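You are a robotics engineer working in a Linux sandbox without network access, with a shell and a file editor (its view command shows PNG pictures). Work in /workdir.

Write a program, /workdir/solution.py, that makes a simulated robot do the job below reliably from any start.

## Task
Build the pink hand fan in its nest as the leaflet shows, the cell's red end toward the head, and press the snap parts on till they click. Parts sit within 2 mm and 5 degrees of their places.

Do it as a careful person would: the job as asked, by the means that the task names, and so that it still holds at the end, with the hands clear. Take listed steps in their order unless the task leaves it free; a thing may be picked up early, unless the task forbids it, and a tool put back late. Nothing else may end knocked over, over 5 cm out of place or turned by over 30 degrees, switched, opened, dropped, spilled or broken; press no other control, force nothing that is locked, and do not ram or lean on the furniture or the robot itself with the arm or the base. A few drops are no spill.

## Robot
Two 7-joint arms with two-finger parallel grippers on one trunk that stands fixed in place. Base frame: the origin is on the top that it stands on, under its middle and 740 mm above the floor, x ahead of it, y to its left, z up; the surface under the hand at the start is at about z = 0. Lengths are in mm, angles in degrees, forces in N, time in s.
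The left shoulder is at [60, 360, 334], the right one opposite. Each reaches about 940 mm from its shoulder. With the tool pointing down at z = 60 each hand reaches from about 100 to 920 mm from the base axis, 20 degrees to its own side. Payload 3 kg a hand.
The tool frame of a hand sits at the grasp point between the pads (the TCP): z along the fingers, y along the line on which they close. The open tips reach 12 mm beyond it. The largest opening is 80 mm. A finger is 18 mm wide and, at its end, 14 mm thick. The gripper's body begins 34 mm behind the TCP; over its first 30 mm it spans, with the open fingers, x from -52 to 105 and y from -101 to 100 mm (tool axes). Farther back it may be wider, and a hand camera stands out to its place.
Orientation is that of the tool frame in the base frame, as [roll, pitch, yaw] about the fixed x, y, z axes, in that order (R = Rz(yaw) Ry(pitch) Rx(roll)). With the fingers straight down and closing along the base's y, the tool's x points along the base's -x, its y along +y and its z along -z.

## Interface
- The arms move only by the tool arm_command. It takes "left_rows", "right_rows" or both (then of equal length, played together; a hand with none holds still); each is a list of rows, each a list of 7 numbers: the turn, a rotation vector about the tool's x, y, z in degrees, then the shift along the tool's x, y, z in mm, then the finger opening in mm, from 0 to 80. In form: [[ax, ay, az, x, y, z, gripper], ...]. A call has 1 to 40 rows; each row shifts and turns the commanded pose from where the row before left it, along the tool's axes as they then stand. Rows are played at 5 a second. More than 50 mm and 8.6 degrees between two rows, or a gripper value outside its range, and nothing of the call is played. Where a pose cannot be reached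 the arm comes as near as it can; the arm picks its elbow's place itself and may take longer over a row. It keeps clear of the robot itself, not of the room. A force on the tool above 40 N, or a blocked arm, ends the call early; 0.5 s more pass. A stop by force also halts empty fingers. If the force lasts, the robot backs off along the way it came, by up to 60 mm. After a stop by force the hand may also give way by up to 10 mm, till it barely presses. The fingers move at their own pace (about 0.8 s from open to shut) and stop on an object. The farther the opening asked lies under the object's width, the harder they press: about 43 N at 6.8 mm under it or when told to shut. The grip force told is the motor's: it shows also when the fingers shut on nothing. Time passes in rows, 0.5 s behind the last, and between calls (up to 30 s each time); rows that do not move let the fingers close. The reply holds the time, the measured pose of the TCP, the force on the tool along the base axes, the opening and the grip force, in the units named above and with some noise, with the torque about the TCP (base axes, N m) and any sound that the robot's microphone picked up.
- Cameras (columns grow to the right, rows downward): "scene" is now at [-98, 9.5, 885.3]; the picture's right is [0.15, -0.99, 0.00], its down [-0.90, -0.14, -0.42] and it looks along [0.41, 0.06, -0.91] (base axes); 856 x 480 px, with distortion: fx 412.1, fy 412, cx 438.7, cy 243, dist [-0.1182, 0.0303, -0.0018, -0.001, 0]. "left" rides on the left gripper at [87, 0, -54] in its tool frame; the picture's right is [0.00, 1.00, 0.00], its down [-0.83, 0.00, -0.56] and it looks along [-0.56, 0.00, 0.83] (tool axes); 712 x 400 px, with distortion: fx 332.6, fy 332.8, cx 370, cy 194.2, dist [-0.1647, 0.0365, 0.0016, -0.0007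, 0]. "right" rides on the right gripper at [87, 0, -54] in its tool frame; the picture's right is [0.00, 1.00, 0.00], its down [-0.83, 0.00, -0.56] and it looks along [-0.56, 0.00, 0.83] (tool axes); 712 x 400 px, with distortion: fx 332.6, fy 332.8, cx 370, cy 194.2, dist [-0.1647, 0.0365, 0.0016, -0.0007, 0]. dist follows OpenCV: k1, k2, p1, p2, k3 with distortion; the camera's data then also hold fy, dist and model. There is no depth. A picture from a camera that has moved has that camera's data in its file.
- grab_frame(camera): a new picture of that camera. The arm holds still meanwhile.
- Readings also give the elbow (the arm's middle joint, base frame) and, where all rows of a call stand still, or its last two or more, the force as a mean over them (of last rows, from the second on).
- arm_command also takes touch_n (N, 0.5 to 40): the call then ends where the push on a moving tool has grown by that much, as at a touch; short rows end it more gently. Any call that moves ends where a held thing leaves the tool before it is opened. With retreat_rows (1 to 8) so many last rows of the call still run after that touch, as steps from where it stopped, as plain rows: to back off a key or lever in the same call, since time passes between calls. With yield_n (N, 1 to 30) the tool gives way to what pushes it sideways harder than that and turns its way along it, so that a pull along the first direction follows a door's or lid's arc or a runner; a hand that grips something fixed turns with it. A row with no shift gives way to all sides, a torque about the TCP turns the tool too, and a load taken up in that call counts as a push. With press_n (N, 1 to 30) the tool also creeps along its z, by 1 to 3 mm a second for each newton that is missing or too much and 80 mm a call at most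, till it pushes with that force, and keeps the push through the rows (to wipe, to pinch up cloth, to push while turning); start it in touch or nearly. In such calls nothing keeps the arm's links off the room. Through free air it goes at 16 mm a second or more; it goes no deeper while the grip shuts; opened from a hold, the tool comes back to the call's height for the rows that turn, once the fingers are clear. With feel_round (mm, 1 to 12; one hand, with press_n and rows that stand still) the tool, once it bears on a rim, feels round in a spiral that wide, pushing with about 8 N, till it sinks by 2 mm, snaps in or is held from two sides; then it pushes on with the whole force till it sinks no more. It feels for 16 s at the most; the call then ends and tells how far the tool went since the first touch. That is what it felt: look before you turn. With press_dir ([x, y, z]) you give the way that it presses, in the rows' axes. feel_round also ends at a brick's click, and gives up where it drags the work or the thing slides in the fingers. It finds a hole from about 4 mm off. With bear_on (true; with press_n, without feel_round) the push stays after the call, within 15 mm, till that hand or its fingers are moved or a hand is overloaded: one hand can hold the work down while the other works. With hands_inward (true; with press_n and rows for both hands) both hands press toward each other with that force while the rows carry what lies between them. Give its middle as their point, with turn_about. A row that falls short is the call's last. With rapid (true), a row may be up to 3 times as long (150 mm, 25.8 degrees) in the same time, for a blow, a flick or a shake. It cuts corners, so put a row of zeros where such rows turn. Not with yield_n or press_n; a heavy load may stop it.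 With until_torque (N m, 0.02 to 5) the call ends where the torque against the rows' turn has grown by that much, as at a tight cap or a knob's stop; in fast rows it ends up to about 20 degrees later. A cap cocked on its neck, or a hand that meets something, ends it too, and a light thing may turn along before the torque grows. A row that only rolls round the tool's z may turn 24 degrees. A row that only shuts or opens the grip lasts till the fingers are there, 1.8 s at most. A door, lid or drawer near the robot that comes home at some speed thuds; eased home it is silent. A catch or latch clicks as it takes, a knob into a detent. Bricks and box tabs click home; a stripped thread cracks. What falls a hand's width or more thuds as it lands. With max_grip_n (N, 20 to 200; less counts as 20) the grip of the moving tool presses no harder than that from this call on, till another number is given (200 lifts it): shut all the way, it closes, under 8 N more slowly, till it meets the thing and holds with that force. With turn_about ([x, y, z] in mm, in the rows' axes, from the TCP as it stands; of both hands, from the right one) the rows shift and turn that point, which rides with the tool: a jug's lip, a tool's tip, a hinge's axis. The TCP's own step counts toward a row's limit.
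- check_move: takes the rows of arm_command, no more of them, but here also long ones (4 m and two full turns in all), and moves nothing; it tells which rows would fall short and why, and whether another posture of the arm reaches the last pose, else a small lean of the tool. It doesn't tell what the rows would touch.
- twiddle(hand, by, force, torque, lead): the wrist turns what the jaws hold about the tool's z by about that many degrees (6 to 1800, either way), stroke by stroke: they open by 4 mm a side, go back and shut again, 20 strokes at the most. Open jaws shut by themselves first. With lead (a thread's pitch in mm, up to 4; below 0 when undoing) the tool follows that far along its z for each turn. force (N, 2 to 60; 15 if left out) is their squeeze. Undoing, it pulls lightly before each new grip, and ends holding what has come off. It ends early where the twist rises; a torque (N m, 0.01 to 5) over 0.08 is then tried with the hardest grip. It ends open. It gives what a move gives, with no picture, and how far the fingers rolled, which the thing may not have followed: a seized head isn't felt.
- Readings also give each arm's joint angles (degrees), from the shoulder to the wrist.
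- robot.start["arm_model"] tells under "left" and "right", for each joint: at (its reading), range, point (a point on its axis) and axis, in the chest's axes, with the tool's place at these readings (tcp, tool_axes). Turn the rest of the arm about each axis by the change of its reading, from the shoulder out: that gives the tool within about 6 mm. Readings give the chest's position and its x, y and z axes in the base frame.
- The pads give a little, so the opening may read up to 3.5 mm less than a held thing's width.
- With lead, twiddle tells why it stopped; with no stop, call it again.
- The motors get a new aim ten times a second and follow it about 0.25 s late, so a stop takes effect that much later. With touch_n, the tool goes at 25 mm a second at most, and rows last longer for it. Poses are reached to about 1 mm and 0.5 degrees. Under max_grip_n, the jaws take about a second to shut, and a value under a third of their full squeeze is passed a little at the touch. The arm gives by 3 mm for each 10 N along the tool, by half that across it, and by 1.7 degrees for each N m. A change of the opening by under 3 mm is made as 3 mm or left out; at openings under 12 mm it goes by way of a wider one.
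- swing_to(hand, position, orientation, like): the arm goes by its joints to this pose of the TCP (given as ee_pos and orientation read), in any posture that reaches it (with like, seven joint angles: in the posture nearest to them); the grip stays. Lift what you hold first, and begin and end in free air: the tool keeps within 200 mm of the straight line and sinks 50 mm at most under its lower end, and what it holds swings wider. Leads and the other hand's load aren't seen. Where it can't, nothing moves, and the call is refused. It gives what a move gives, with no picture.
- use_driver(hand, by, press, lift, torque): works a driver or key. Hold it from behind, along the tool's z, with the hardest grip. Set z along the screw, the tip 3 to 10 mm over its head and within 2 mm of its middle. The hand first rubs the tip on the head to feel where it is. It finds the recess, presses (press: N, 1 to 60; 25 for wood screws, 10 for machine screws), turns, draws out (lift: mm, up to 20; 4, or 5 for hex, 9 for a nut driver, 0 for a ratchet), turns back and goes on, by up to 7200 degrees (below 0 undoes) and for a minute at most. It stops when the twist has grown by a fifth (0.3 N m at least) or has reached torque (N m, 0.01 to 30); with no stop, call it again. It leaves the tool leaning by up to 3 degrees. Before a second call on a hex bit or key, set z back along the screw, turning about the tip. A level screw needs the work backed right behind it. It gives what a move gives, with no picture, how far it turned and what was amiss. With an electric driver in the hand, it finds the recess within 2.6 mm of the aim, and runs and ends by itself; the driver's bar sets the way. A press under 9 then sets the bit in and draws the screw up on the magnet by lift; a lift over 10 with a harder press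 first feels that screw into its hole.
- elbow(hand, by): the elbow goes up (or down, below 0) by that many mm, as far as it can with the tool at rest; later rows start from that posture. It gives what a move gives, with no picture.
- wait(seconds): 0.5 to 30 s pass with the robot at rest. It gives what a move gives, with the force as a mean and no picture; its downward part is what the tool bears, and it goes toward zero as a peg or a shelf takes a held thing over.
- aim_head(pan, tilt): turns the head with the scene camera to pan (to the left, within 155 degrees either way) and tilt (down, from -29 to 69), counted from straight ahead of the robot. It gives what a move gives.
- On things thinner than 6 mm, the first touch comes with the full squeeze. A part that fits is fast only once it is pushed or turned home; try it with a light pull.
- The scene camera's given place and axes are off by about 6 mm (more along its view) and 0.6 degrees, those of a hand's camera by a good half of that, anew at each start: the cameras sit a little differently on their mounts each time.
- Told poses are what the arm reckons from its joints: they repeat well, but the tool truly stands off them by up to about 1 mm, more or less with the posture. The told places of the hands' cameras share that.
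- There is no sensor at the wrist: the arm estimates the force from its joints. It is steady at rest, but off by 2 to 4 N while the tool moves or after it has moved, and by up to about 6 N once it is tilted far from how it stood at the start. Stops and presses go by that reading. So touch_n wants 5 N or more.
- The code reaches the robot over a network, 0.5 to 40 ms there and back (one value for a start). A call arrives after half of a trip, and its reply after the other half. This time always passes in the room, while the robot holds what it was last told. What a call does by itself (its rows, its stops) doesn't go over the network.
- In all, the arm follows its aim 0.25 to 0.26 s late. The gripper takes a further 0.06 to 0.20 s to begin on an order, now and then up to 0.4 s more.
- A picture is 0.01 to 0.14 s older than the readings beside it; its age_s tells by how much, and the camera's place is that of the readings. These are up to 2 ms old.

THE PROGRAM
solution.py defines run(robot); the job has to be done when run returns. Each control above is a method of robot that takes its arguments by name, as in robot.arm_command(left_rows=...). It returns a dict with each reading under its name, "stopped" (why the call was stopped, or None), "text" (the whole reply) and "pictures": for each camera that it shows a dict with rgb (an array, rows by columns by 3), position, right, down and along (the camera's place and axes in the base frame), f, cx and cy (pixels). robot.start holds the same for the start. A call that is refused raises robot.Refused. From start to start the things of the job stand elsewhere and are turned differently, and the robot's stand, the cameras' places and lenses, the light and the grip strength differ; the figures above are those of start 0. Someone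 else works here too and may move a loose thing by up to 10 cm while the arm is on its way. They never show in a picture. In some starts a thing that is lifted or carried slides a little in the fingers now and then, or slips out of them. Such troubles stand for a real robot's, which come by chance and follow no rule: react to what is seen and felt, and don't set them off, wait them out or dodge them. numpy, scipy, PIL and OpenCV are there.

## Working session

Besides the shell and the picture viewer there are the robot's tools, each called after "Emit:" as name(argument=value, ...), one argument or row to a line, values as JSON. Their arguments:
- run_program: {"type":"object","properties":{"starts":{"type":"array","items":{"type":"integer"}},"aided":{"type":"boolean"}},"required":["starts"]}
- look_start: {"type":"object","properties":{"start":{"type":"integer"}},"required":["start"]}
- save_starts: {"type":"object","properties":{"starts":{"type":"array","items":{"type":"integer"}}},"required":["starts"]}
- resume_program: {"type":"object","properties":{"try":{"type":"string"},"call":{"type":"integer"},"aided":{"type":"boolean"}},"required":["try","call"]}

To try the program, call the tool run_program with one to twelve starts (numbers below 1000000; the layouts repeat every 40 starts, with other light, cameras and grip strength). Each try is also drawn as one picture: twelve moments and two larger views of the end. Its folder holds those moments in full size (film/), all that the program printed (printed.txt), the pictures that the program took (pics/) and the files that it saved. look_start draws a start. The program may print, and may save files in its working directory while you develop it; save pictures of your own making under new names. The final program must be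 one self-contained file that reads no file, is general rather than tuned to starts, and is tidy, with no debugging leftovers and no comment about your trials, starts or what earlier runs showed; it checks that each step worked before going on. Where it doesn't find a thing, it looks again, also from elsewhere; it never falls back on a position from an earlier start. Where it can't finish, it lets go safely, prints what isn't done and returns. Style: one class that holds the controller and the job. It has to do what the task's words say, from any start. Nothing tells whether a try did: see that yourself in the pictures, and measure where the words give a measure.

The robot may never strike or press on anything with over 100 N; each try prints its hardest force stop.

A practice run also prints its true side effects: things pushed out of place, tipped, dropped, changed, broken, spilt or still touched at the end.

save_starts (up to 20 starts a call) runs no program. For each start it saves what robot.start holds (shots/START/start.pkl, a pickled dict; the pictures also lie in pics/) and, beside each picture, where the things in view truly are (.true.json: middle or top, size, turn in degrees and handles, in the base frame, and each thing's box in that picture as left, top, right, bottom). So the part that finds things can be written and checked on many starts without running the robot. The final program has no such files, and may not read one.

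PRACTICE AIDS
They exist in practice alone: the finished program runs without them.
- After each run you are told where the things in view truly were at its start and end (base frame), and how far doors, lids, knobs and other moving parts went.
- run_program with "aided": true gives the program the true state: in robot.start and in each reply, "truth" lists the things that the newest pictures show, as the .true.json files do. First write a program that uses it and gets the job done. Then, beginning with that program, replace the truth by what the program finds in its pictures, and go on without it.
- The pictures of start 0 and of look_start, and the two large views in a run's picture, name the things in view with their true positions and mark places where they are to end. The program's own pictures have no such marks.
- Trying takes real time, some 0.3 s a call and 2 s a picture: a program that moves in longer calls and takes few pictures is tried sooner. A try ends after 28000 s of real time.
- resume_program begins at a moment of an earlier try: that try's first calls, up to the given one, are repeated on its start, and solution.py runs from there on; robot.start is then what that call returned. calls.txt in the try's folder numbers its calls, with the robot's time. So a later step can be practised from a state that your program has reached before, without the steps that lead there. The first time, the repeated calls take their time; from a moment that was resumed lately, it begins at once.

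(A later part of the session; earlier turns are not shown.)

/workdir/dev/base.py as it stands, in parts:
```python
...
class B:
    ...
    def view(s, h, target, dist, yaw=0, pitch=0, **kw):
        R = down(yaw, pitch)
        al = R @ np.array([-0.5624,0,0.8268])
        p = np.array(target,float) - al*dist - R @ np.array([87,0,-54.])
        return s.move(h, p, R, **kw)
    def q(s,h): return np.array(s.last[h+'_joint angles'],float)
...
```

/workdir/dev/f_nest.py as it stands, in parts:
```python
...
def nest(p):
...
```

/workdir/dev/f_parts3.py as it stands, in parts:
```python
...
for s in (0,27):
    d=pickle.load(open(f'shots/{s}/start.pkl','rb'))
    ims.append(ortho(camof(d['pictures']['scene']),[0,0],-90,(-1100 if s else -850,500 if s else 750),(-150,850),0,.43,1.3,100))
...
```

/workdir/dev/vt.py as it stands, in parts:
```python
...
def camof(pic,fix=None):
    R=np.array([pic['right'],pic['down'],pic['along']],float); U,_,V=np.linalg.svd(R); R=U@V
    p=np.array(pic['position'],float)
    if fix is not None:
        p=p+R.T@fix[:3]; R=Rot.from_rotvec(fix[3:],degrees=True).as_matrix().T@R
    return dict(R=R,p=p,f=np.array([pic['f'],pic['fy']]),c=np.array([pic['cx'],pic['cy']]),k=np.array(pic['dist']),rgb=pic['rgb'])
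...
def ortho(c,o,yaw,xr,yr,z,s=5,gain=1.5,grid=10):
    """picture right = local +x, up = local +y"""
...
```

View /workdir/pics/a.png

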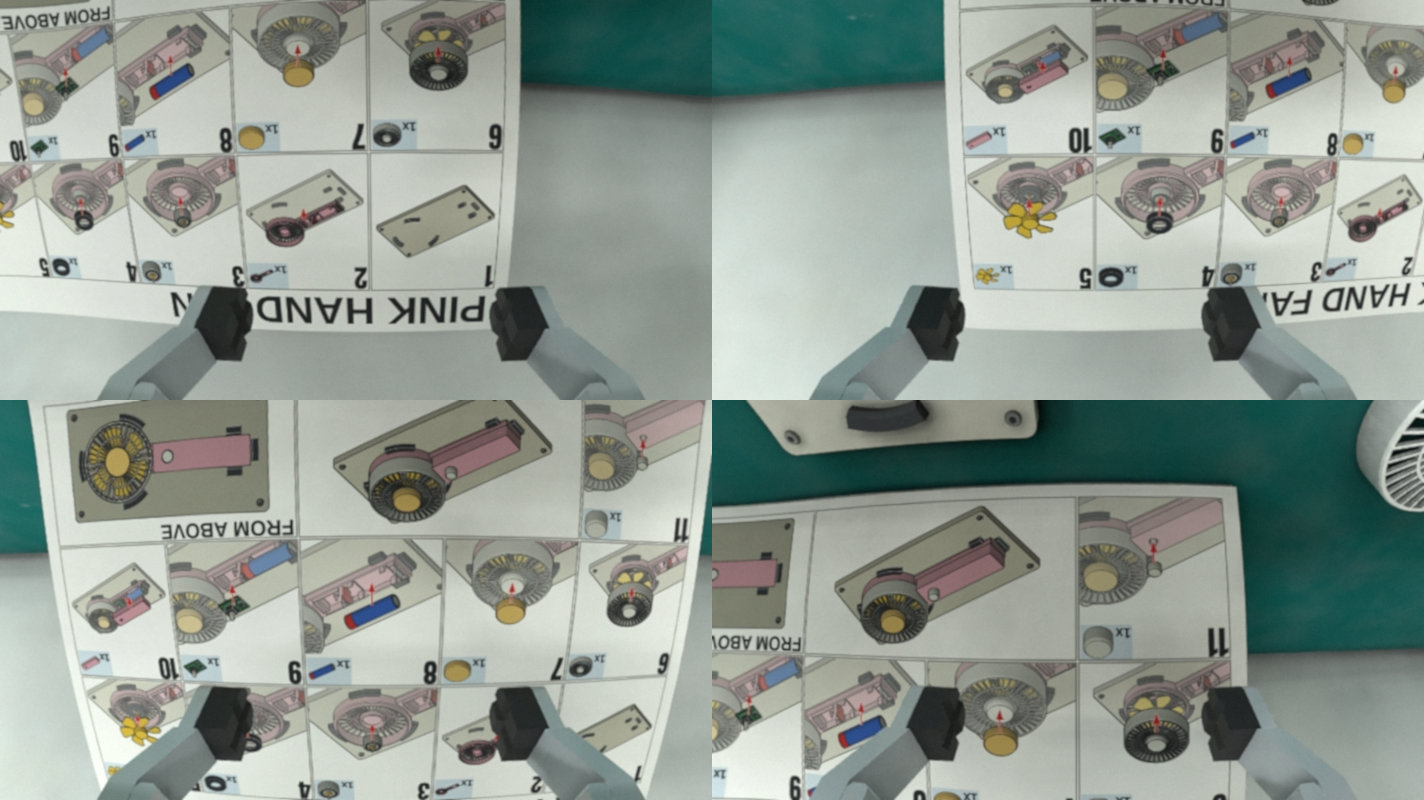

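```bash
cd /workdir; cat > dev/truth.py <<'E'
import json,glob,pickle,numpy as np
SHORT={'fan back shell':'back','small fan motor':'motor','motor clamp ring':'ring','six-bladed rotor':'rotor','front guard':'guard','guard badge':'badge','rechargeable cell':'cell','switch board':'board','handle shell':'handle','push button':'button','hand fan leaflet':'leaflet','cell rest':'rest'}
def truth(s):
    T={}
    for f in glob.glob(f'/workdir/shots/{s}/pics/*.true.json'):
        for t in json.load(open(f))['things']:
            T[SHORT.get(t['name'],t['name']+str(t['centre']))]=t
    return T
E
python - <<'E'
import sys; sys.path.insert(0,'dev')
from truth import *
N='back motor ring rotor guard badge cell board handle button'.split()
for s in range(40):
    T=truth(s); o=[]
    for n in N:
        if n not in T: o.append(n+'?'); continue
        c=np.array(T[n]['centre']); l=np.hypot(c[0]-60,c[1]-360); r=np.hypot(c[0]-60,c[1]+360)
        ok=lambda d:270<d<770
        if not(ok(l) or ok(r)): o.append(f'{n}({c[0]:.0f},{c[1]:.0f}|{l:.0f},{r:.0f})')
    L=T.get('leaflet'); print(s,L and (L['centre'][:2],L['yaw']),' '.join(o))
E
```

```text
0 ([560.0, 47.0], -89.0) handle(277,399|220,789)
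1 ([594.0, 402.0], -89.0) board(189,495|187,865)
2 ([619.0, 21.0], -91.0) button?
3 ([610.0, 54.0], -88.0) 
4 ([519.0, 30.0], -90.0) button?
5 ([627.0, 330.0], -90.0) back(255,537|263,918)
6 ([550.0, -62.0], -89.0) rotor(322,-397|801,265) cell?
7 ([623.0, -60.0], -90.0) badge(309,-456|853,267)
8 ([627.0, -70.0], -90.0) 
9 ([627.0, 30.0], -90.0) cell(290,-384|779,231)
10 ([556.0, 70.0], -88.0) 
11 ([613.0, 30.0], -92.0) handle(308,384|249,784)
12 ([627.0, -70.0], -90.0) button(315,-434|834,266)
13 ([608.0, 31.0], -87.0) guard(266,426|216,813)
14 ([609.0, 53.0], -86.0) 
15 ([607.0, 40.0], -86.0) 
16 ([627.0, -70.0], -90.0) 
17 ([557.0, 77.0], -88.0) handle(307,403|251,802)
18 ([627.0, -70.0], -90.0) ring?
19 ([598.0, -32.0], -89.0) 
20 ([577.0, -20.0], -90.0) 
21 ([618.0, 351.0], -89.0) cell(137,492|153,855) board(280,407|225,798)
22 ([617.0, 68.0], -89.0) 
23 ([595.0, 46.0], -91.0) handle(259,397|202,783)
24 ([623.0, 116.0], -90.0) 
25 ([600.0, 45.0], -93.0) 
26 ([617.0, -2.0], -88.0) badge(307,-420|818,254)
27 ([627.0, 430.0], -90.0) motor? handle?
28 ([627.0, 30.0], -90.0) 
29 ([627.0, 30.0], -90.0) 
30 ([617.0, 89.0], -88.0) motor? handle(290,402|234,796)
31 ([627.0, 30.0], -90.0) 
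32 ([550.0, 39.0], -91.0) 
33 ([627.0, -70.0], -90.0) 
34 ([627.0, 30.0], -90.0) 
35 ([593.0, 39.0], -89.0) 
36 ([615.0, -77.0], -90.0) button?
37 ([620.0, 24.0], -90.0) 
38 ([620.0, 22.0], -90.0) 
39 ([577.0, -20.0], -90.0) 
```

```bash
cd /workdir; python - <<'E'
import sys; sys.path.insert(0,'dev')
from vt import *
ims=[]
for s in (2,4,9,13,18,21,28,33,35):
    d=pickle.load(open(f'shots/{s}/start.pkl','rb'))
    im=ortho(camof(d['pictures']['scene']),[0,0],-90,(-1000,800),(-200,850),0,.33,1.3,0); cv2.putText(im,str(s),(5,20),0,.7,(0,255,255),2); ims.append(im)
cv2.imwrite('pics/a.png',np.vstack([np.hstack(ims[i:i+3]) for i in (0,3,6)]))
E
```

```text
(no output)
```

View /workdir/pics/a.png

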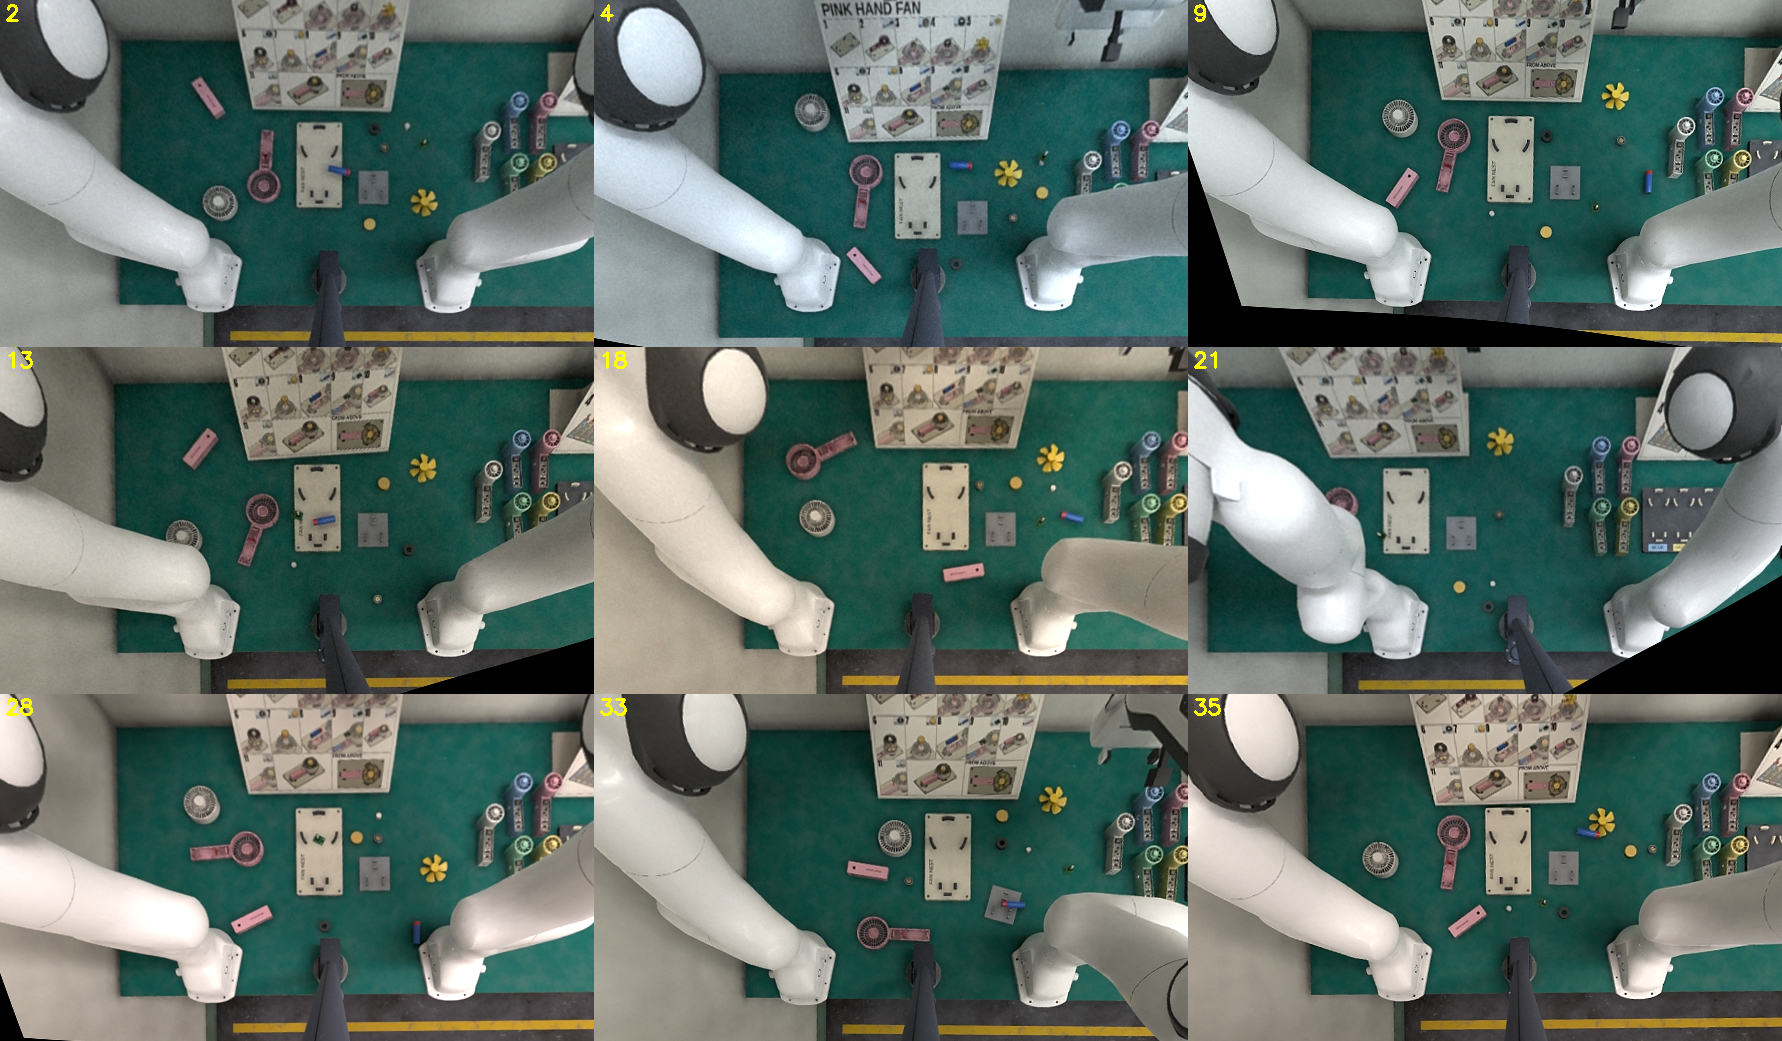

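```bash
cd /workdir; python - <<'E'
import sys; sys.path.insert(0,'dev')
from vt import *
for r in ('003_start0','004_start0'):
    S=pickle.load(open(f'runs/{r}/shots.pkl','rb'))
    for s in S:
        h=s['cam']
        if h=='scene': continue
        print(r[:3],h[0],np.round(s[h+'_ee_pos']),np.round(s[h+'_orientation']),np.round(s[h+'_joint angles']),np.round(s[h+'_elbow']))
E
grep -h swing runs/005_start37/printed.txt | head -20; grep -h -i refused runs/00[567]*/printed.txt | cut -c1-300 | head -8
```

```text
swing left [400 400 330] err [-0.6  0.4  0.1] q [ -5. -37.  -1. 154.  -1.  63.  -6.] dq [ 0. -0. -0.  0. -0. -0.  0.] None dt 2.3
swing right [ 380 -130  200] err [ 0.  -0.1 -0.1] q [ 33. -14.   3. 156.   1.  38.  35.] dq [-1. -0.  1.  0.  0.  0. -0.] None dt 1.5
swing left [380. 171. 332.] err [ 0.3 -0.1  0. ] q [  10.  -36.    2.  160.   60.   61. -112.] dq [-1.  0.  1. -0.  0.  0. -0.] None dt 3.3
swing right [ 380 -130  200] err [-0.3  0.3 -0.4] q [ 33. -14.   3. 156.   1.  38. -55.] dq [ 1.  0. -2. -0. -0.  0.  0.] None dt 2.9
swing right [ 420 -360  300] err [0.3 0.  0.5] q [ -0. -32.  -0. 154.  -0.  57.   0.] dq [ 0.  0. -0. -0.  0.  0.  0.] None dt 2.0
swing left [199. -61. 305.] err [-0.2 -0.4 -0.3] q [ 67. -24.   0. 153.  40.  36. -77.] dq [-1.  0.  1. -0.  0.  0.  0.] None dt 2.4
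swing left [400 400 330] err [-0.6  0.2 -0.4] q [ -7. -37.   0. 154.   0.  63.  -7.] dq [ 1. -0. -1.  0. -0. -0.  0.] None dt 2.8
swing left [173. -62. 292.] err [-0.2 -0.1  0.2] q [ 76. -25.  -0. 160.  34.  21. -54.] dq [-1.  0.  1. -0.  1.  0. -1.] None dt 3.0
REFUSED left [156. 271. 352.] [ -31.  -78.    8.  170.   34.  126. -142.] it found no way there; nothing moved
REFUSED right [ 230 -330  110] [ -52.   -8.   53.  167. -160.  -19.  -18.] it found no way there; nothing moved
REFUSED right [ 240 -330   90] [  80.    5.  -79.  165. -159.  -15.  -19.] it found no way there; nothing movedTraceback (most recent call last):
  File "<stdin>", line 4, in <module>
FileNotFoundError: [Errno 2] No such file or directory: 'runs/003_start0/shots.pkl'
```

```bash
cd /workdir; ls runs/003_start0 runs/004_start0; python - <<'E'
import sys; sys.path.insert(0,'dev')
from vt import *
for r in ('004_start0',):
    S=pickle.load(open(f'runs/{r}/shots.pkl','rb'))
    for s in S:
        h=s['cam']
        if h=='scene': continue
        print(r[:3],h[0],np.round(s[h+'_ee_pos']),np.round(s[h+'_orientation']),np.round(s[h+'_joint angles']),np.round(s[h+'_elbow']))
E
cat runs/006_start37/printed.txt | cut -c1-220 | head -60
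```

```text
runs/003_start0:
calls.txt
film
film.png
pics
printed.txt
solution.py

runs/004_start0:
calls.txt
film
film.png
pics
printed.txt
shots.pkl
solution.py
004 r [482. 169. 258.] [180.  36. 180.] [ 22.  24.  38. 108. -64.  50.  98.] [ 216. -241.  595.]
004 r [482.  47. 259.] [-180.   36. -180.] [ 12.   6.  36. 129. -61.  34.  95.] [ 150. -293.  641.]
004 r [482. -80. 258.] [-180.   36. -180.] [  5.  -9.  27. 147. -57.  17.  85.] [  80. -320.  658.]
004 r [454. 171. 183.] [-180.   36. -180.] [ 26.  30.  36. 110. -73.  48. 109.] [ 233. -223.  574.]
004 r [455.  46. 184.] [-180.   36. -180.] [ 16.  14.  33. 132. -76.  34. 111.] [ 184. -278.  625.]
004 r [453. -80. 182.] [180.  36. 180.] [  8.   0.  26. 147. -86.  19. 114.] [ 130. -314.  650.]
004 r [453. 170. 136.] [-180.   20. -180.] [ 23.  37.  36. 107. -57.  44.  94.] [ 264. -220.  547.]
004 r [452.  46. 135.] [ 180.   20. -180.] [ 10.  22.  36. 129. -60.  31.  94.] [ 231. -281.  601.]
004 r [452. -80. 135.] [ 180.   20. -180.] [ -1.   9.  32. 146. -61.  17.  88.] [ 181. -318.  634.]
004 r [291.  74. 114.] [-180.    0.  180.] [ 16.  19.  43. 138. -26.  31.  80.] [ 197. -261.  614.]
004 r [273. -24.  66.] [ 180.    0. -180.] [ 14.  15.  36. 154. -33.  16.  81.] [ 189. -277.  622.]
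004 r [250. -85.  67.] [ 180.    0. -180.] [  8.   7.  40. 166. -28.  10.  75.] [ 154. -293.  640.]
004 r [351. -82.  62.] [-180.    0.  180.] [  3.  16.  33. 153. -33.  16.  68.] [ 211. -306.  619.]
004 r [ 377. -138.   71.] [180.   0. 180.] [ -7.  12.  36. 157. -28.  15.  55.] [ 197. -328.  629.]
004 r [ 350. -265.   65.] [-180.    0.  180.] [-24.   4.  36. 171. -20.   6.  32.] [ 158. -350.  645.]
004 r [ 247. -211.   62.] [-180.   -0. -180.] [152.  36. -81. 174.  90.  36. -18.] [ -74. -195.  582.]
004 l [298. 261. 111.] [180.   0. 180.] [-34. -73.  90. 174.  88.  73. -28.] [-145.  122.  425.]
004 l [298. 260. 110.] [180.  -0. 180.] [-34. -78.  92. 174.  90.  78. -28.] [-151.  119.  396.]
004 l [298. 260. 110.] [180.  -0. 180.] [-34. -78.  91. 174.  90.  78. -28.] [-151.  119.  397.]
004 l [324. 283. 105.] [-180.   -0.  180.] [-45. -70.  91. 171.  88.  70. -35.] [-90.  91. 442.]
swing left [400 400 330] err [ 0.1  0.2 -0.3] q [ -5. -37.  -1. 154.  -1.  63.  -6.] dq [ 0.  0. -0. -0. -0.  0.  0.] None dt 2.3
swing right [ 380 -130  150] err [ 0.  -0.1  0.4] q [ 31.  -6.   5. 157.   1.  28.  35.] dq [-1. -0.  1.  0. -0.  0.  0.] None dt 1.5
swing [380.0, -130.1, 150.4] [-179.9, 0.0, 179.9] [-2.4, -2.2, 0.4] None 3.8 80.2
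wait [379.8, -130.0, 150.1] [180.0, 0.0, 180.0] [-2.7, -2.4, 0.4] None 4.8 80.2
wait [379.8, -130.0, 150.1] [180.0, 0.0, 180.0] [-2.7, -2.4, 0.5] None 5.9 80.2
wait [379.8, -130.0, 150.1] [180.0, 0.0, 180.0] [-2.8, -2.4, 0.5] None 6.9 80.2
zero [379.8, -130.0, 150.1] [180.0, 0.0, 180.0] [-2.8, -2.5, 0.5] None 7.7 80.2
zero [379.8, -130.0, 150.1] [180.0, 0.0, 180.0] [-2.7, -2.4, 0.5] None 8.4 80.2
zero [379.8, -130.0, 150.1] [180.0, 0.0, 180.0] [-2.8, -2.4, 0.4] None 9.2 80.2
x20 [360.2, -129.9, 150.1] [180.0, 0.1, 180.0] [-0.7, -2.8, 1.4] None 9.9 80.2
x20 [340.2, -130.2, 149.6] [180.0, 0.0, 180.0] [-0.6, -2.0, -0.6] None 10.6 80.2
x20 [320.3, -129.9, 149.9] [180.0, 0.1, 180.0] [-1.4, -2.7, -0.9] None 11.4 80.2
wait [320.5, -130.0, 149.8] [180.0, 0.0, 180.0] [-1.3, -2.7, -1.0] None 12.9 80.2
y.2 [320.4, -130.0, 149.8] [180.0, 0.0, 180.0] [-1.4, -2.6, -1.0] None 13.7 80.2
y.2 [320.4, -130.0, 149.8] [180.0, 0.0, 180.0] [-1.3, -2.6, -1.0] None 14.4 80.2
y.2 [320.5, -130.0, 149.8] [180.0, 0.0, 180.0] [-1.4, -2.7, -1.0] None 15.2 80.2
y.2 [320.4, -129.1, 149.9] [180.0, 0.0, 180.0] [-0.9, -2.4, -1.6] None 15.9 80.2
y.2 [320.4, -129.1, 149.9] [180.0, 0.0, 180.0] [-0.9, -2.3, -1.5] None 16.6 80.2
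shut [320.4, -129.1, 149.9] [180.0, 0.0, 180.0] [-0.9, -2.4, -1.6] None 18.0 0.0
move right [ 300 -240   25] err [-0.9  0.1 -0.2] ang 0.1 F [-1.5, 0.5, -1.2] w 0.0 None t 20.6 None []
touch [299.0, -239.8, 12.3] [180.0, 0.0, 180.0] [-2.4, -1.1, 0.7] stopped in row 8 (right hand): the force on the tool changed by as much as was asked; the commanded pose now lies on the row's line, as far along as the t
time: 22.7 stopped in row 8 (right hand): the force on the tool changed by as much as was asked; the commanded pose now lies on the row's line, as far along as the tool got
zero [299.1, -239.8, 12.4] [180.0, 0.0, 180.0] [-2.4, -1.0, 0.7] None 23.6 0.0
zero [299.1, -239.8, 12.4] [180.0, 0.0, 180.0] [-2.3, -1.0, 0.8] None 24.6 0.0
z1 [299.0, -239.8, 12.2] [180.0, 0.0, 180.0] [-2.6, 0.1, 3.9] None 25.7 0.0
z1 [299.0, -239.8, 12.2] [180.0, 0.0, 180.0] [-2.9, -0.5, 8.2] None 26.9 0.0
z1 [299.0, -239.8, 12.2] [180.0, 0.0, 180.0] [-3.1, -0.7, 11.6] None 28.0 0.0
z1 [299.0, -239.8, 12.2] [180.0, 0.0, 180.0] [-3.4, -1.0, 15.0] None 29.2 0.0
zero [299.0, -239.8, 12.2] [180.0, 0.0, 180.0] [-3.4, -1.1, 15.0] None 30.1 0.0
zero [299.0, -239.8, 12.2] [180.0, 0.0, 180.0] [-3.3, -1.1, 15.1] None 31.1 0.0
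press [299.0, -239.8, 12.2] [180.0, 0.0, 180.0] [-4.4, -1.7, 25.2] None 33.6 0.0
wait [299.0, -239.8, 12.2] [180.0, 0.0, 180.0] [-4.5, -1.8, 25.3] None 35.1 0.0
move right [ 330 -150  160] err [ 0.4  0.7 -6.1] ang 0.22 F [-1.8, -2.0, -0.5] w 79.8 None t 37.3 None []
swing right [ 330 -100  200] err [0.3 0.4 0. ] q [ 44. -17.  -0. 159.  -0.  38. -46.] dq [-1.  0.  1. -0.  1. -0. -1.] None dt 2.4
swing right [196. -71. 321.] err [-0.   0.3 -0.6] q [  55.  -39.   -0.  156.   21.   69. -114.] dq [ 1.  0. -0. -0. -0. -0.  0.] None dt 2.3
no ik [ 137.55958115 -196.45544163  311.96995366]
swing right [ 252. -252.  446.] err [-0.6 -0.2  0.2] q [  -6.  -42.   -0.  145.   36.  120. -136.] dq [ 1. -0. -1.  0. -0. -0.  0.] None dt 2.5
swing right [196. -71. 321.] err [-0.1  0.1  0.3] q [  55.  -39.   -0.  156.   21.   69. -114.] dq [ 0.  0. -0. -0. -0.  0.  0.] None dt 2.5
swing right [ 380 -300  200] err [-0.3 -0.1 -0.2] q [ 11. -27.  -1. 168.  -1.  39. -79.] dq [ 2. -0. -2.  0. -1. -0.  1.] None dt 2.0
swing right [ 380 -330  110] err [ 0.1 -0.7  0.5] q [  35.   17.  -35.  139. -160.  -29.   73.] dq [ 2.  0. -3.  0.  2. -0. -2.] None dt 4.4
swing right [ 300 -330  100] err [-0.6  0.1  0. ] q [  51.    9.  -50.  154. -160.  -21.   12.] dq [ 0. -0.  0.  0. -1.  0.  2.] None dt 2.2
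REFUSED right [ 240 -330   90] [  80.    5.  -79.  165. -159.  -15.  -19.] it found no way there; nothing moved
right hand would fall short: row 12, 13, 14, 15 (row 12: the arm would meet the robot's body; short by 4.0 mm and 0.0 degrees; no clear posture reaches the last pose from here; it does with the tool turned by [-8.0, 29.0
move right [ 240 -330   30] err [-0.1  0.3  0.1] ang 0.28 F [-0.6, -0.2, 1.2] w 79.8 None t 60.3 None []
[  -1.4   14.8   -3.6  163.8 -148.2   -2.   -36.6]
move right [ 200 -330   30] err [14.1 -0.5  0.2] ang 0.24 F [-0.2, -0.8, -0.8] w 79.8 None t 61.5 None []
[  -7.7   13.4    2.5  167.7 -151.3    1.   -34.2]
move right [ 200 -330   90] err [ 13.6  -0.3 -57.2] ang 0.3 F [-0.8, -0.3, -2.3] w 79.8 None t 62.2 None []
[  -6.8   12.7    1.5  168.  -150.8    0.5  -34.7]
```

```bash
mkdir -p /workdir/dev/src; cd /workdir/dev/src
cat > 00_head.py <<'E'
"""Builds the pink hand fan in its nest.

Lengths are in mm, angles in degrees, forces in N. A pose is a 4 x 4 matrix.
"""
from types import SimpleNamespace

import cv2
import numpy as np
from numpy.linalg import inv, norm
from scipy.ndimage import gaussian_filter1d
from scipy.sparse.csgraph import dijkstra
from scipy.spatial import ConvexHull
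from scipy.spatial.distance import cdist
from scipy.spatial.transform import Rotation

E
cat > 10_geom.py <<'E'

# ---------------------------------------------------------------- geometry

def spin(axis, angle):
    """Rotation matrices about the x (0), y (1) or z (2) axis for an array of angles."""
    angle = np.radians(angle)
    i, j = (axis + 1) % 3, (axis + 2) % 3
    matrix = np.zeros(np.shape(angle) + (3, 3))
    matrix[..., axis, axis] = 1
    matrix[..., i, i] = matrix[..., j, j] = np.cos(angle)
    matrix[..., j, i] = np.sin(angle)
    matrix[..., i, j] = -np.sin(angle)
    return matrix


def pose_of(position, rotation):
    pose = np.eye(4)
    pose[:3, :3], pose[:3, 3] = rotation, position
    return pose


def shift(x=0.0, y=0.0, z=0.0, yaw=0.0):
    return pose_of((x, y, z), spin(2, yaw))


def turn(axis, angle):
    return pose_of((0, 0, 0), spin(axis, angle))


def nudge(six):
    """The pose for a shift and a rotation vector."""
    return pose_of(six[:3], cv2.Rodrigues(np.radians(six[3:6]))[0])


def turn_vector(pose):
    return Rotation.from_matrix(pose[:3, :3]).as_rotvec(degrees=True)


def placed(pose, points):
    return np.asarray(points, float) @ pose[:3, :3].T + pose[:3, 3]


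def yaw_of(pose):
    return np.degrees(np.arctan2(pose[1, 0], pose[0, 0]))


def tilt_of(pose):
    return np.degrees(np.arccos(np.clip(pose[2, 2], -1, 1)))


def wrapped(angle, period=360):
    return (angle + period / 2) % period - period / 2


def unit(vectors):
    return vectors / norm(vectors, axis=-1, keepdims=True)


def circle(radius, x=0.0, y=0.0):
    angles = np.linspace(0, 2 * np.pi, max(16, int(12 + 1.5 * radius)), endpoint=False)
    return np.c_[x + radius * np.cos(angles), y + radius * np.sin(angles)]


def oblong(x0, x1, y0, y1):
    return np.array([[x0, y0], [x1, y0], [x1, y1], [x0, y1]], float)


def sector(inner, outer, start, end):
    angles = np.radians(np.linspace(start, end, 9))
    arc = np.c_[np.cos(angles), np.sin(angles)]
    return np.r_[outer * arc, inner * arc[::-1]]

E
cat > 20_arm.py <<'E'

# ---------------------------------------------------------------- the arms

SIDES = ("left", "right")
SHOULDER = {"left": np.array([60.0, 360, 334]), "right": np.array([60.0, -360, 334])}
SENSE = {"left": np.array([-1.0, 1, -1, 1, -1, 1, -1]), "right": np.ones(7)}
LINKS = np.array([[0, 0, 0], [0, 0, 0], [82.5, 0, 316], [-82.5, 0, 384], [0, 0, 0], [-88, 0, 0], [0, 0, 207]])
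LOWEST = np.array([-164.0, -99, -164, 6, -164, -33, -209])
HIGHEST = np.array([164.0, 99, 164, 174, 164, 179, 119])
PARKED = np.array([0.0, -35, 0, 100, 0, 115, 0])
DOWN = turn(1, 180)         # fingers down, hand camera on the side of -x
TIP = 12.2                  # from the TCP to the fingertips
EYE = np.array([87.0, 0, -54])
GAZE = np.array([-0.562, 0, 0.827])


def link_frames(side, joints):
    """Origin and axes of the seven links and of the tool, for an array of postures."""
    joints = np.asarray(joints, float) * SENSE[side]
    origin, axes, frames = SHOULDER[side] + 0 * joints[..., :3], np.eye(3), []
    for i, link in enumerate(LINKS):
        axes = axes @ spin(2 - i % 2, joints[..., i])
        frames.append((origin, axes))
        origin = origin + axes @ link
    return frames + [(origin, axes)]


def tool_at(side, joints):
    return pose_of(*link_frames(side, joints)[7])


def postures(side, pose, margin=4.0):
    """All postures that reach a pose, found in closed form for a row of angles of the last joint."""
    q7 = np.arange(LOWEST[6], HIGHEST[6], 2.0) * SENSE[side][6]
    hand = pose[:3, :3] @ spin(2, -q7)
    wrist = pose[:3, 3] - LINKS[6, 2] * pose[:3, 2] - LINKS[5, 0] * hand[:, :, 0]
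    back = np.einsum("nji,nj->ni", hand, SHOULDER[side] - wrist)
    upper, lower = norm(LINKS[2]), norm(LINKS[3])
    crook = np.arcsin(LINKS[2, 0] / upper) - np.arcsin(LINKS[3, 0] / lower)
    found = []
    with np.errstate(invalid="ignore"):
        q4 = np.degrees(np.arccos(((back ** 2).sum(1) - upper ** 2 - lower ** 2) / (2 * upper * lower)) + crook)
        span = -(spin(1, -q4) @ LINKS[2] + LINKS[3])
        roll = np.degrees(np.arcsin(-back[:, 1] / span[:, 0]))
    for q5 in (roll, wrapped(180 - roll)):
        q6 = np.arctan2(span[:, 0] * np.cos(np.radians(q5)), span[:, 2]) - np.arctan2(back[:, 0], back[:, 2])
        q6 = wrapped(np.degrees(q6) - 90) + 90
        arm = hand @ spin(1, -q6) @ spin(2, -q5) @ spin(1, -q4)
        for sign in (1, -1):
            q1 = np.arctan2(sign * arm[:, 1, 2], sign * arm[:, 0, 2])
            q2 = sign * np.arccos(np.clip(arm[:, 2, 2], -1, 1))
            q3 = np.arctan2(sign * arm[:, 2, 1], -sign * arm[:, 2, 0])
            found.append(np.c_[np.degrees(np.c_[q1, q2, q3]), q4, q5, q6, q7] * SENSE[side])
    found = np.concatenate(found)
    return found[((found > LOWEST + margin) & (found < HIGHEST - margin)).all(1)]


def strain(joints):
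    """How awkward postures are: near a limit, with the elbow swung aside or with the wrist turned over."""
    room = np.minimum(joints - LOWEST, HIGHEST - joints)
    swivel = np.abs(joints[..., 2]) * (0.3 + np.abs(joints[..., 1]) / 60)
    return 4 * np.clip(12 - room, 0, None).sum(-1) + swivel + 0.5 * np.abs(joints[..., 4])


def balls(xs, ys, zs, radius):
    return np.array([[x, y, z, radius] for x in xs for y in ys for z in zs], float)


def finger_balls(opening):
    """The fingers as balls (x, y, z, radius) in the tool frame."""
    half = opening / 2
    one = np.r_[balls((-6, 0, 6), (half + 3, half + 11), (TIP - 3, 0), 3), balls((-4, 4), (half + 17,), (-14,), 7),
                balls((-4, 4), (half + 30,), (-30,), 9)]
    return np.r_[one, one * (1, -1, 1, 1)]


HAND_BALLS = np.r_[balls((-14, 14), np.linspace(-90, 90, 11), (-45,), 11), balls((0,), np.linspace(-72, 72, 7), (-72,), 31),
                   balls((-36, 40, 64), (0,), (-54, -80), 20), balls((88,), (-14, 14), (-54, -72), 21),
                   balls((0,), (0,), (-125, -165, -205, -245), 52)]


def arm_balls(side, joints, in_tool):
    """The arm from the elbow on, and the given balls of the tool frame, for an array of postures."""
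    frames = link_frames(side, joints)
    elbow, wrist, (tcp, axes) = frames[3][0], frames[5][0], frames[7]
    across = 45 * frames[4][1][..., 1]
    links = [elbow + share * (wrist - elbow) for share in np.linspace(0, 1, 7)] + [wrist + across, wrist - across]
    centres = np.concatenate([np.stack(links, -2), tcp[..., None, :] + in_tool[:, :3] @ axes.swapaxes(-1, -2)], -2)
    return centres, np.r_[85, np.full(8, 65), in_tool[:, 3]]

E
cat > 30_edges.py <<'E'

# ---------------------------------------------------------------- edge models

# Weights of red, green and blue under which a thing stands out from what lies round it.
TINTS = {"pink": (1, -1, 0), "light": (0.4, 0.3, 0.3), "dark": (-0.3, -0.4, -0.3), "yellow": (0.6, 0.4, -1),
         "blue": (-0.3, -0.7, 1), "red": (1, -0.7, -0.3), "green": (0, 1, -1.2), "black": (0.5, -1, 0),
         "pale": (1, 0, 0)}


def prism(outline, bottom, top, tint=None, shown="top bottom sides", pose=np.eye(4)):
    """A convex body with points on its edges, each with the edge's direction and its two face normals.

    shown names the edges to look for; "crease" adds the top rim where both of its faces are in view.
    """
    up, edges = np.array([0, 0, 1.0]), []
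    steps = np.c_[np.roll(outline, -1, 0) - outline, np.zeros(len(outline))]
    normals = np.cross(unit(steps), up)
    for i, (corner, step) in enumerate(zip(np.c_[outline, np.zeros(len(outline))], steps)):
        count = max(1, round(norm(step) / min(5, 1 + norm(step) / 8)))
        for point in corner + step * (np.arange(count)[:, None] + 0.5) / count:
            if "top" in shown:
                edges.append([point + top * up, unit(step), normals[i], up])
            if "bottom" in shown:
                edges.append([point + bottom * up, unit(step), normals[i], -up])
        if "sides" in shown:
            count = int(np.clip((top - bottom) / 3, 1, 16))
            edges += [[corner + up * (bottom + (top - bottom) * (k + 0.5) / count), up, normals[i], normals[i - 1]]
                      for k in range(count)]
    edges = np.array(edges).reshape(-1, 4, 3)
    corners = np.array([[*corner, z] for z in (bottom, top) for corner in outline])
    body = SimpleNamespace(edges=edges, corners=corners, planes=hull_planes(corners), tint=tint,
                           crease=("crease" in shown) & (edges[:, 3, 2] == 1))
    return posed(pose, [body])[0]


def hull_planes(corners):
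    return np.unique(ConvexHull(corners).equations.round(5), axis=0)


def posed(pose, model):
    """The bodies of a model, moved by a pose."""
    moved = []
    for body in model:
        edges = body.edges @ pose[:3, :3].T
        edges[:, 0] += pose[:3, 3]
        moved.append(SimpleNamespace(edges=edges, corners=placed(pose, body.corners), planes=body.planes @ inv(pose),
                                     tint=body.tint, crease=body.crease))
    return moved


def entry(planes, rays):
    """Where rays from the origin enter a convex body, in their own lengths; infinite where they miss it."""
    slope = rays @ planes[:, :3].T
    depth = -planes[:, 3] / np.where(np.abs(slope) < 1e-9, 1e-9, slope)
    first, last = np.where(slope < 0, depth, 0).max(1), np.where(slope >= 0, depth, np.inf).min(1)
    return np.where(first < last, first, np.inf)


def finger_bodies(opening):
    """The fingers, a little enlarged, in the tool frame."""
    bodies = []
    for sign in (1, -1):
        profile = ((10.5, -5, 13.5), (10.5, 16, 13.5), (10.5, -5, -12), (14, 42, -40), (14, 8, -40))
        corners = np.array([[side * x, sign * (opening / 2 + y), z] for side in (1, -1) for x, y, z in profile])
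        bodies.append(SimpleNamespace(edges=np.zeros((0, 4, 3)), corners=corners, planes=hull_planes(corners),
                                      tint=None, crease=np.zeros(0, bool)))
    return bodies


def project(view, points):
    """Pixels of points that are given in the camera's frame."""
    x, y = points[..., 0] / points[..., 2], points[..., 1] / points[..., 2]
    k1, k2, p1, p2 = view.dist[:4]
    r2 = x * x + y * y
    radial = 1 + k1 * r2 + k2 * r2 * r2
    bent = [x * radial + 2 * p1 * x * y + p2 * (r2 + 2 * x * x), y * radial + 2 * p2 * x * y + p1 * (r2 + 2 * y * y)]
    return np.stack(bent, -1) * view.focal + view.centre


def in_sight(view, points, border=4):
    """Which points, given in the camera's frame, fall into the picture."""
    ahead = points[..., 2] > 0.5 * norm(points, axis=-1)
    pixels = project(view, np.where(ahead[..., None], points, (0, 0, 1)))
    return ahead & (pixels > border).all(-1) & (pixels < np.array(view.rgb.shape[1::-1]) - 1 - border).all(-1)


def visible_edges(view, model):
    """Points, directions, outward normals and tints of the edges that a model in the camera's frame shows."""
    found = []
    for body in (body for body in model if body.tint):
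        point, along, first, second = body.edges.transpose(1, 0, 2)
        sees_first, sees_second = (first * point).sum(1) < 0, (second * point).sum(1) < 0
        crease = body.crease & sees_first & sees_second
        keep = ((sees_first != sees_second) | crease) & in_sight(view, point)
        point, along, crease = point[keep], along[keep], crease[keep]
        outward = unit(np.cross(point, along))
        outward *= np.sign((outward * (first[keep] + second[keep] * ~crease[:, None])).sum(1))[:, None]
        keep = np.ones(len(point), bool)
        for other in model + view.covers:
            if other is not body and len(point):
                outside = entry(other.planes, point + 0.8 * outward)
                keep &= (outside > 0.995) & (entry(other.planes, point - 0.8 * outward) > 0.995)
                if other.tint == body.tint:
                    keep &= crease | np.isinf(outside)
        tints = np.where(crease[:, None], TINTS["light"], TINTS[body.tint])
        found.append(np.stack([point, along, outward, tints], 1)[keep])
    return np.concatenate(found).transpose(1, 0, 2)


def find_edges(view, model, pose, reach):
    """Looks across each edge of a model, up to reach pixels either way, for the step that the picture shows."""
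    point, along, outward, tints = visible_edges(view, posed(pose, model))
    pixel = project(view, point)
    tangent = unit(project(view, point + 0.1 * along) - pixel)
    normal = tangent[:, ::-1] * (1, -1)
    normal *= np.sign(((project(view, point + 0.1 * outward) - pixel) * normal).sum(1))[:, None]
    offsets = np.arange(-reach - 2, reach + 2.1, 0.5)
    line = pixel[:, None] + normal[:, None] * offsets[:, None]
    profile = np.zeros(line.shape[:2])
    for aside in (-1.5, 0, 1.5) if len(point) else ():
        spots = (line + aside * tangent[:, None]).astype(np.float32)
        colours = cv2.remap(view.rgb, spots, None, cv2.INTER_LINEAR, borderMode=cv2.BORDER_REPLICATE)
        profile += (colours * tints[:, None]).sum(2) / 3
    drop = -2 * gaussian_filter1d(profile, 1.6, order=1, axis=1)
    peak = (drop[:, 1:-1] >= drop[:, :-2]) & (drop[:, 1:-1] >= drop[:, 2:])
    merit = np.where(peak, drop[:, 1:-1] * np.exp(-0.5 * (offsets[1:-1] / reach) ** 2), 0)
    best = merit.argmax(1) + 1
    before, top, after = (drop[np.arange(len(best)), best + k] for k in (-1, 0, 1))
    offset = offsets[best] + 0.25 * np.clip((before - after) / np.minimum(before - 2 * top + after, -1e-6), -1, 1)
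    weight = np.clip(top / 6, 0, 1) * (top > 1.5) * (merit.max(1) > 0)
    return placed(inv(pose), point), pixel + normal * offset[:, None], normal, weight


def fit_edges(views, model, poses_for, spread, reaches):
    """Fits the numbers, each expected within its spread of 0, from which poses_for gives the model in each camera.

    Returns them with the share of the model's visible edge points that the pictures bear out, and their count.
    """
    spread, numbers = np.asarray(spread, float), np.zeros(len(spread))

    def misses(values):
        return np.concatenate([((project(view, placed(pose, point)) - pixel) * normal).sum(1) for view, pose,
                               (point, pixel, normal, _) in zip(views, poses_for(values * spread), edges)])

    for reach in reaches:
        edges = [find_edges(view, model, pose, reach) for view, pose in zip(views, poses_for(numbers * spread))]
        strength, miss = np.concatenate([edge[3] for edge in edges]), misses(numbers)
        slopes = np.array([(misses(numbers + step) - miss) / 1e-3 for step in 1e-3 * np.eye(len(spread))]).T
        change = np.zeros(len(spread))
        for scale in reach * np.array([1, 0.5, 0.25, 0.17, 0.17, 0.17]):
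            weighted = slopes.T * strength ** 2 / (scale ** 2 + (miss + slopes @ change) ** 2)
            change = -np.linalg.solve(weighted @ slopes + np.eye(len(spread)), weighted @ miss + numbers)
        numbers = numbers + change
    agree = (np.abs(misses(numbers)) < 0.8) & (strength > 0.3)
    return numbers * spread, agree.sum() / max(len(agree), 1), agree.sum()


def fit_pose(views, model, pose, spread, reaches=(8, 5, 3, 2.5)):
    """Refines the pose of a model; spread is its doubt along and about the model's x, y and z."""
    cameras = [inv(view.pose) @ pose for view in views]
    six, share, count = fit_edges(views, model, lambda six: [camera @ nudge(six) for camera in cameras], spread, reaches)
    return SimpleNamespace(pose=pose @ nudge(six), share=share, count=count)

E
cat > 40_parts.py <<'E'

# ---------------------------------------------------------------- the nest and the parts

PLATE = 10.0        # top of the nest's plate
NEST = [prism(oblong(-188, 68, -68, 68), 0, PLATE, "pale", "top"),
        prism(oblong(-177, -168.6, -12, 12), PLATE, 17, "dark", "top bottom"),
        *(prism(oblong(-158, -140, y, y + 9.3), PLATE, 17, "dark", "top bottom") for y in (17.7, -27)),
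        *(prism(sector(48.7, 57, a - 20, a + 20), PLATE, 17, "dark", "top bottom") for a in (0, 115, -115)),
        *(prism(circle(4, x, y), PLATE, 11, "dark", "top bottom") for x in (-178, 58) for y in (58, -58))]
BLADE = np.array([(11.3, -6.3), (24.6, -11), (35.8, -10.4), (39.3, -4.4), (40.7, 8.9), (36.5, 13.6), (12, 2.9)])
ROUND = "top bottom sides crease"

# Each model has its origin at its underside and, where it has a direction, +x toward the fan's head.
MODELS = {
    "back shell": [prism(circle(48.2), 0, 14, "pink"), prism(circle(46), 14, 20, "pink", "top"),
                   prism(oblong(-168.3, -44, -17.15, 17.15), 0, 9.8, "pink", "top bottom")],
    "motor": [prism(circle(12), 0, 13, "pale", ""), prism(circle(11.5), 13, 14, "pale", "top"),
              prism(circle(10), 14, 14.02, "dark", "top"), prism(circle(7), 14.02, 14.04, "light", "top"),
              prism(circle(4), 14.04, 17, "yellow"), prism(circle(1.5), 17, 25, "light", "sides")],
    "clamp ring": [prism(circle(17), 0, 10, "black")],
    "rotor": [prism(circle(12.5), 0, 14, "yellow", "top crease"),
              *(prism(BLADE, -0.5, 0.5, "yellow", "top bottom", shift(z=3.9, yaw=a) @ turn(0, 16.5))
                for a in range(0, 360, 60))],
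    "front guard": [prism(circle(48.2), 0, 23, "light", ROUND), prism(circle(14), 24, 32, "pale", "top crease")],
    "badge": [prism(circle(17.8), 0, 10, "yellow", "top crease")],
    "cell": [prism(circle(9), -32.5, 22.5, "blue", pose=shift(z=9) @ turn(1, 90)),
             prism(circle(9), 22.5, 32.5, "red", pose=shift(z=9) @ turn(1, 90))],
    "switch board": [prism(oblong(-20, 12, -12, 12), 0, 1.6, "green", "top bottom"),
                     prism(oblong(-6, 6, -6, 6), 1.6, 9.1, "black"), prism(circle(3), 9.1, 19, "light", "top sides"),
                     prism(oblong(-18, -12.4, -3, 3), 1.6, 2.6, "black", "top bottom")],
    "handle shell": [prism(oblong(-59.5, 59.5, -17, 17), 0, 17, "pink"), prism(circle(4, 40.5), 17, 17.02, "dark", "top")],
    "push button": [prism(circle(7.5), 0, 8.7, "light", ROUND)],
}

E
cd /workdir; cat > dev/lib.py <<'E'
import glob,pickle,json,sys,time
for _f in sorted(glob.glob('/workdir/dev/src/*.py')): exec(compile(open(_f).read(),_f,'exec'))
exec(open('/workdir/dev/tools.py').read())
from truth import *
E
cat > dev/tools.py <<'E'
np.set_printoptions(suppress=True,linewidth=200,precision=2)
def show(im,gain=1.0): return np.clip(im[...,::-1]*gain,0,255).astype('u1').copy()
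def overlay(view,model,pose,size=400,reach=2.5,gain=1.0,pad=12):
    pc=inv(view.pose)@pose; point,pix,nrm,w=find_edges(view,model,pc,reach); q=project(view,placed(pc,point))
    if not len(q): return np.zeros((size,size,3),'u1')
    c=(q.max(0)+q.min(0))/2; r=(q.max(0)-q.min(0)).max()/2+pad; sc=size/(2*r)
    M=np.array([[-sc,0,size/2+sc*c[0]],[0,-sc,size/2+sc*c[1]]])
    im=cv2.warpAffine(show(view.rgb,gain),M,(size,size),flags=cv2.INTER_CUBIC)
    f=lambda u:tuple(int(round(v)) for v in M@[u[0],u[1],1])
    for a,b,k in zip(q,pix,w):
        if k>0: cv2.line(im,f(a),f(b),(0,0,255),1)
        cv2.circle(im,f(a),1,(255,255,0) if k>.3 else (255,0,255),-1)
    return im
def sheet(ims,n,path='/workdir/pics/a.png'):
    ims=list(ims)+[0*ims[0]]*(-len(ims)%n); cv2.imwrite(path,np.vstack([np.hstack(ims[i:i+n]) for i in range(0,len(ims),n)]))
def six(T): return np.r_[T[:3,3],turn_vector(T)]
E
cat > dev/t_edge.py <<'E'
import sys; sys.path.insert(0,'/workdir/dev')
from lib import *
S=pickle.load(open('runs/007_start37/shots.pkl','rb')); fx=pickle.load(open('dev/fx37.pkl','rb'))
def mk(s,fx):
    p=s['pic']; h=s['cam']; R=Rotation.from_matrix(np.array([p['right'],p['down'],p['along']]).T).as_matrix()
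    pose=pose_of(p['position'],R)@nudge(fx[h]); tool=pose_of(s[h+'_ee_pos'],Rotation.from_euler('xyz',s[h+'_orientation'],degrees=True).as_matrix())
    return SimpleNamespace(pose=pose,rgb=p['rgb'].astype('f4')*1.3,focal=np.array([p['f'],p['fy']]),centre=np.array([p['cx'],p['cy']]),dist=p['dist'],covers=posed(inv(pose)@tool,finger_bodies(s[h+'_grip_width'])))
if __name__=='__main__':
  ims=[]
  for n,m,idx,g in (('nest',NEST,(2,8),(412,31,0,0)),('push button',None,(13,14,15,16),(436,-102,0,0)),('motor',None,(17,18,19,20),None),('badge',None,(21,22,23,24),(463,-190,0,0)),('rotor',None,(25,26,27,28),(558,-292,0,82)),('cell',None,(29,30,31,32),(358,-249,0,81)),('switch board',None,(33,34),(385.7,-360.4,0,-20)),('back shell',None,(40,42,44,46),(438.4,192.6,0,-8)),('front guard',None,(52,53,54,55),(503,417,0,0))):
    m=m or MODELS[n]; g=g or (*truth(37)['motor']['centre'][:2],0,0)
    for i in idx:
        v=mk(S[i],fx); t=time.time(); f=fit_pose([v],m,shift(*g)@shift(1.5,-1),[5,5,.3,.01,.01,5 if n in('nest','rotor','cell','switch board','back shell') else .01]); print(n,i,six(f.pose),round(f.share,2),f.count,round(time.time()-t,2))
        if i in idx[:2]: ims.append(overlay(v,m,f.pose,300))
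  sheet(ims,6)
E
python dev/t_edge.py
```

```text
nest 2 [413.19  29.6   -0.13   0.     0.    -0.1 ] 0.91 368 0.05
nest 8 [412.99  30.    -0.09   0.     0.01  -0.12] 0.93 279 0.04
push button 13 [ 435.99 -102.21   -0.64    0.      0.      0.  ] 0.71 51 0.01
push button 14 [ 435.99 -102.1    -0.63    0.      0.      0.  ] 0.75 54 0.01
push button 15 [ 435.86 -102.08   -0.64   -0.     -0.      0.  ] 1.0 46 0.01
push button 16 [ 435.79 -102.18   -0.39   -0.      0.     -0.  ] 0.75 54 0.01
motor 17 [ 381.72 -160.56   -0.04    0.      0.      0.  ] 0.94 87 0.02
motor 18 [ 381.72 -160.64   -0.01   -0.      0.      0.  ] 0.94 87 0.02
motor 19 [ 381.8  -160.08    0.17    0.     -0.     -0.  ] 1.0 176 0.02
motor 20 [ 381.84 -160.55   -0.13    0.      0.      0.  ] 0.93 56 0.02
badge 21 [ 464.58 -190.59   -2.12    0.      0.     -0.  ] 0.74 56 0.01
badge 22 [ 463.26 -188.77   -2.09   -0.     -0.     -0.  ] 0.7 53 0.01
badge 23 [ 463.01 -189.85   -2.21   -0.     -0.      0.  ] 1.0 76 0.01
badge 24 [ 463.05 -190.46   -0.72    0.     -0.     -0.  ] 0.53 40 0.01
rotor 25 [ 557.43 -292.53   -0.1     0.      0.     81.97] 0.6 119 0.02
rotor 26 [ 557.66 -292.38    0.03   -0.      0.     81.94] 0.56 111 0.02
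rotor 27 [ 557.53 -291.86    0.44   -0.      0.     82.22] 0.48 92 0.02
rotor 28 [ 557.49 -292.56   -0.25    0.     -0.     82.09] 0.57 108 0.02
cell 29 [ 358.85 -249.06   -0.96   -0.      0.     81.18] 0.92 101 0.01
cell 30 [ 358.38 -248.52   -0.58   -0.      0.     81.19] 0.9 99 0.01
cell 31 [ 358.35 -248.76   -1.46   -0.      0.     81.21] 0.95 104 0.01
cell 32 [ 358.75 -248.65   -0.76   -0.      0.     81.32] 0.96 106 0.01
switch board 33 [ 385.88 -360.57   -0.22   -0.     -0.    -20.44] 0.99 66 0.01
switch board 34 [ 385.85 -360.38   -0.13    0.      0.    -20.22] 1.0 69 0.01
back shell 40 [437.99 191.36  -2.25  -0.     0.    -9.12] 0.58 96 0.01
back shell 42 [438.81 192.38   0.08   0.     0.01  -8.34] 0.99 197 0.02
back shell 44 [439.55 191.32  -1.78   0.     0.01  -8.44] 0.37 64 0.01
back shell 46 [437.19 192.33  -1.53   0.     0.    -8.35] 0.64 112 0.02
front guard 52 [504.43 415.5   -0.4    0.    -0.01   0.  ] 0.92 271 0.02
front guard 53 [504.4  416.48  -0.2   -0.     0.     0.  ] 0.86 252 0.02
front guard 54 [504.3  416.57  -0.55   0.     0.     0.  ] 0.94 220 0.01
front guard 55 [504.11 416.09   0.12  -0.01  -0.01   0.  ] 0.87 267 0.02
```

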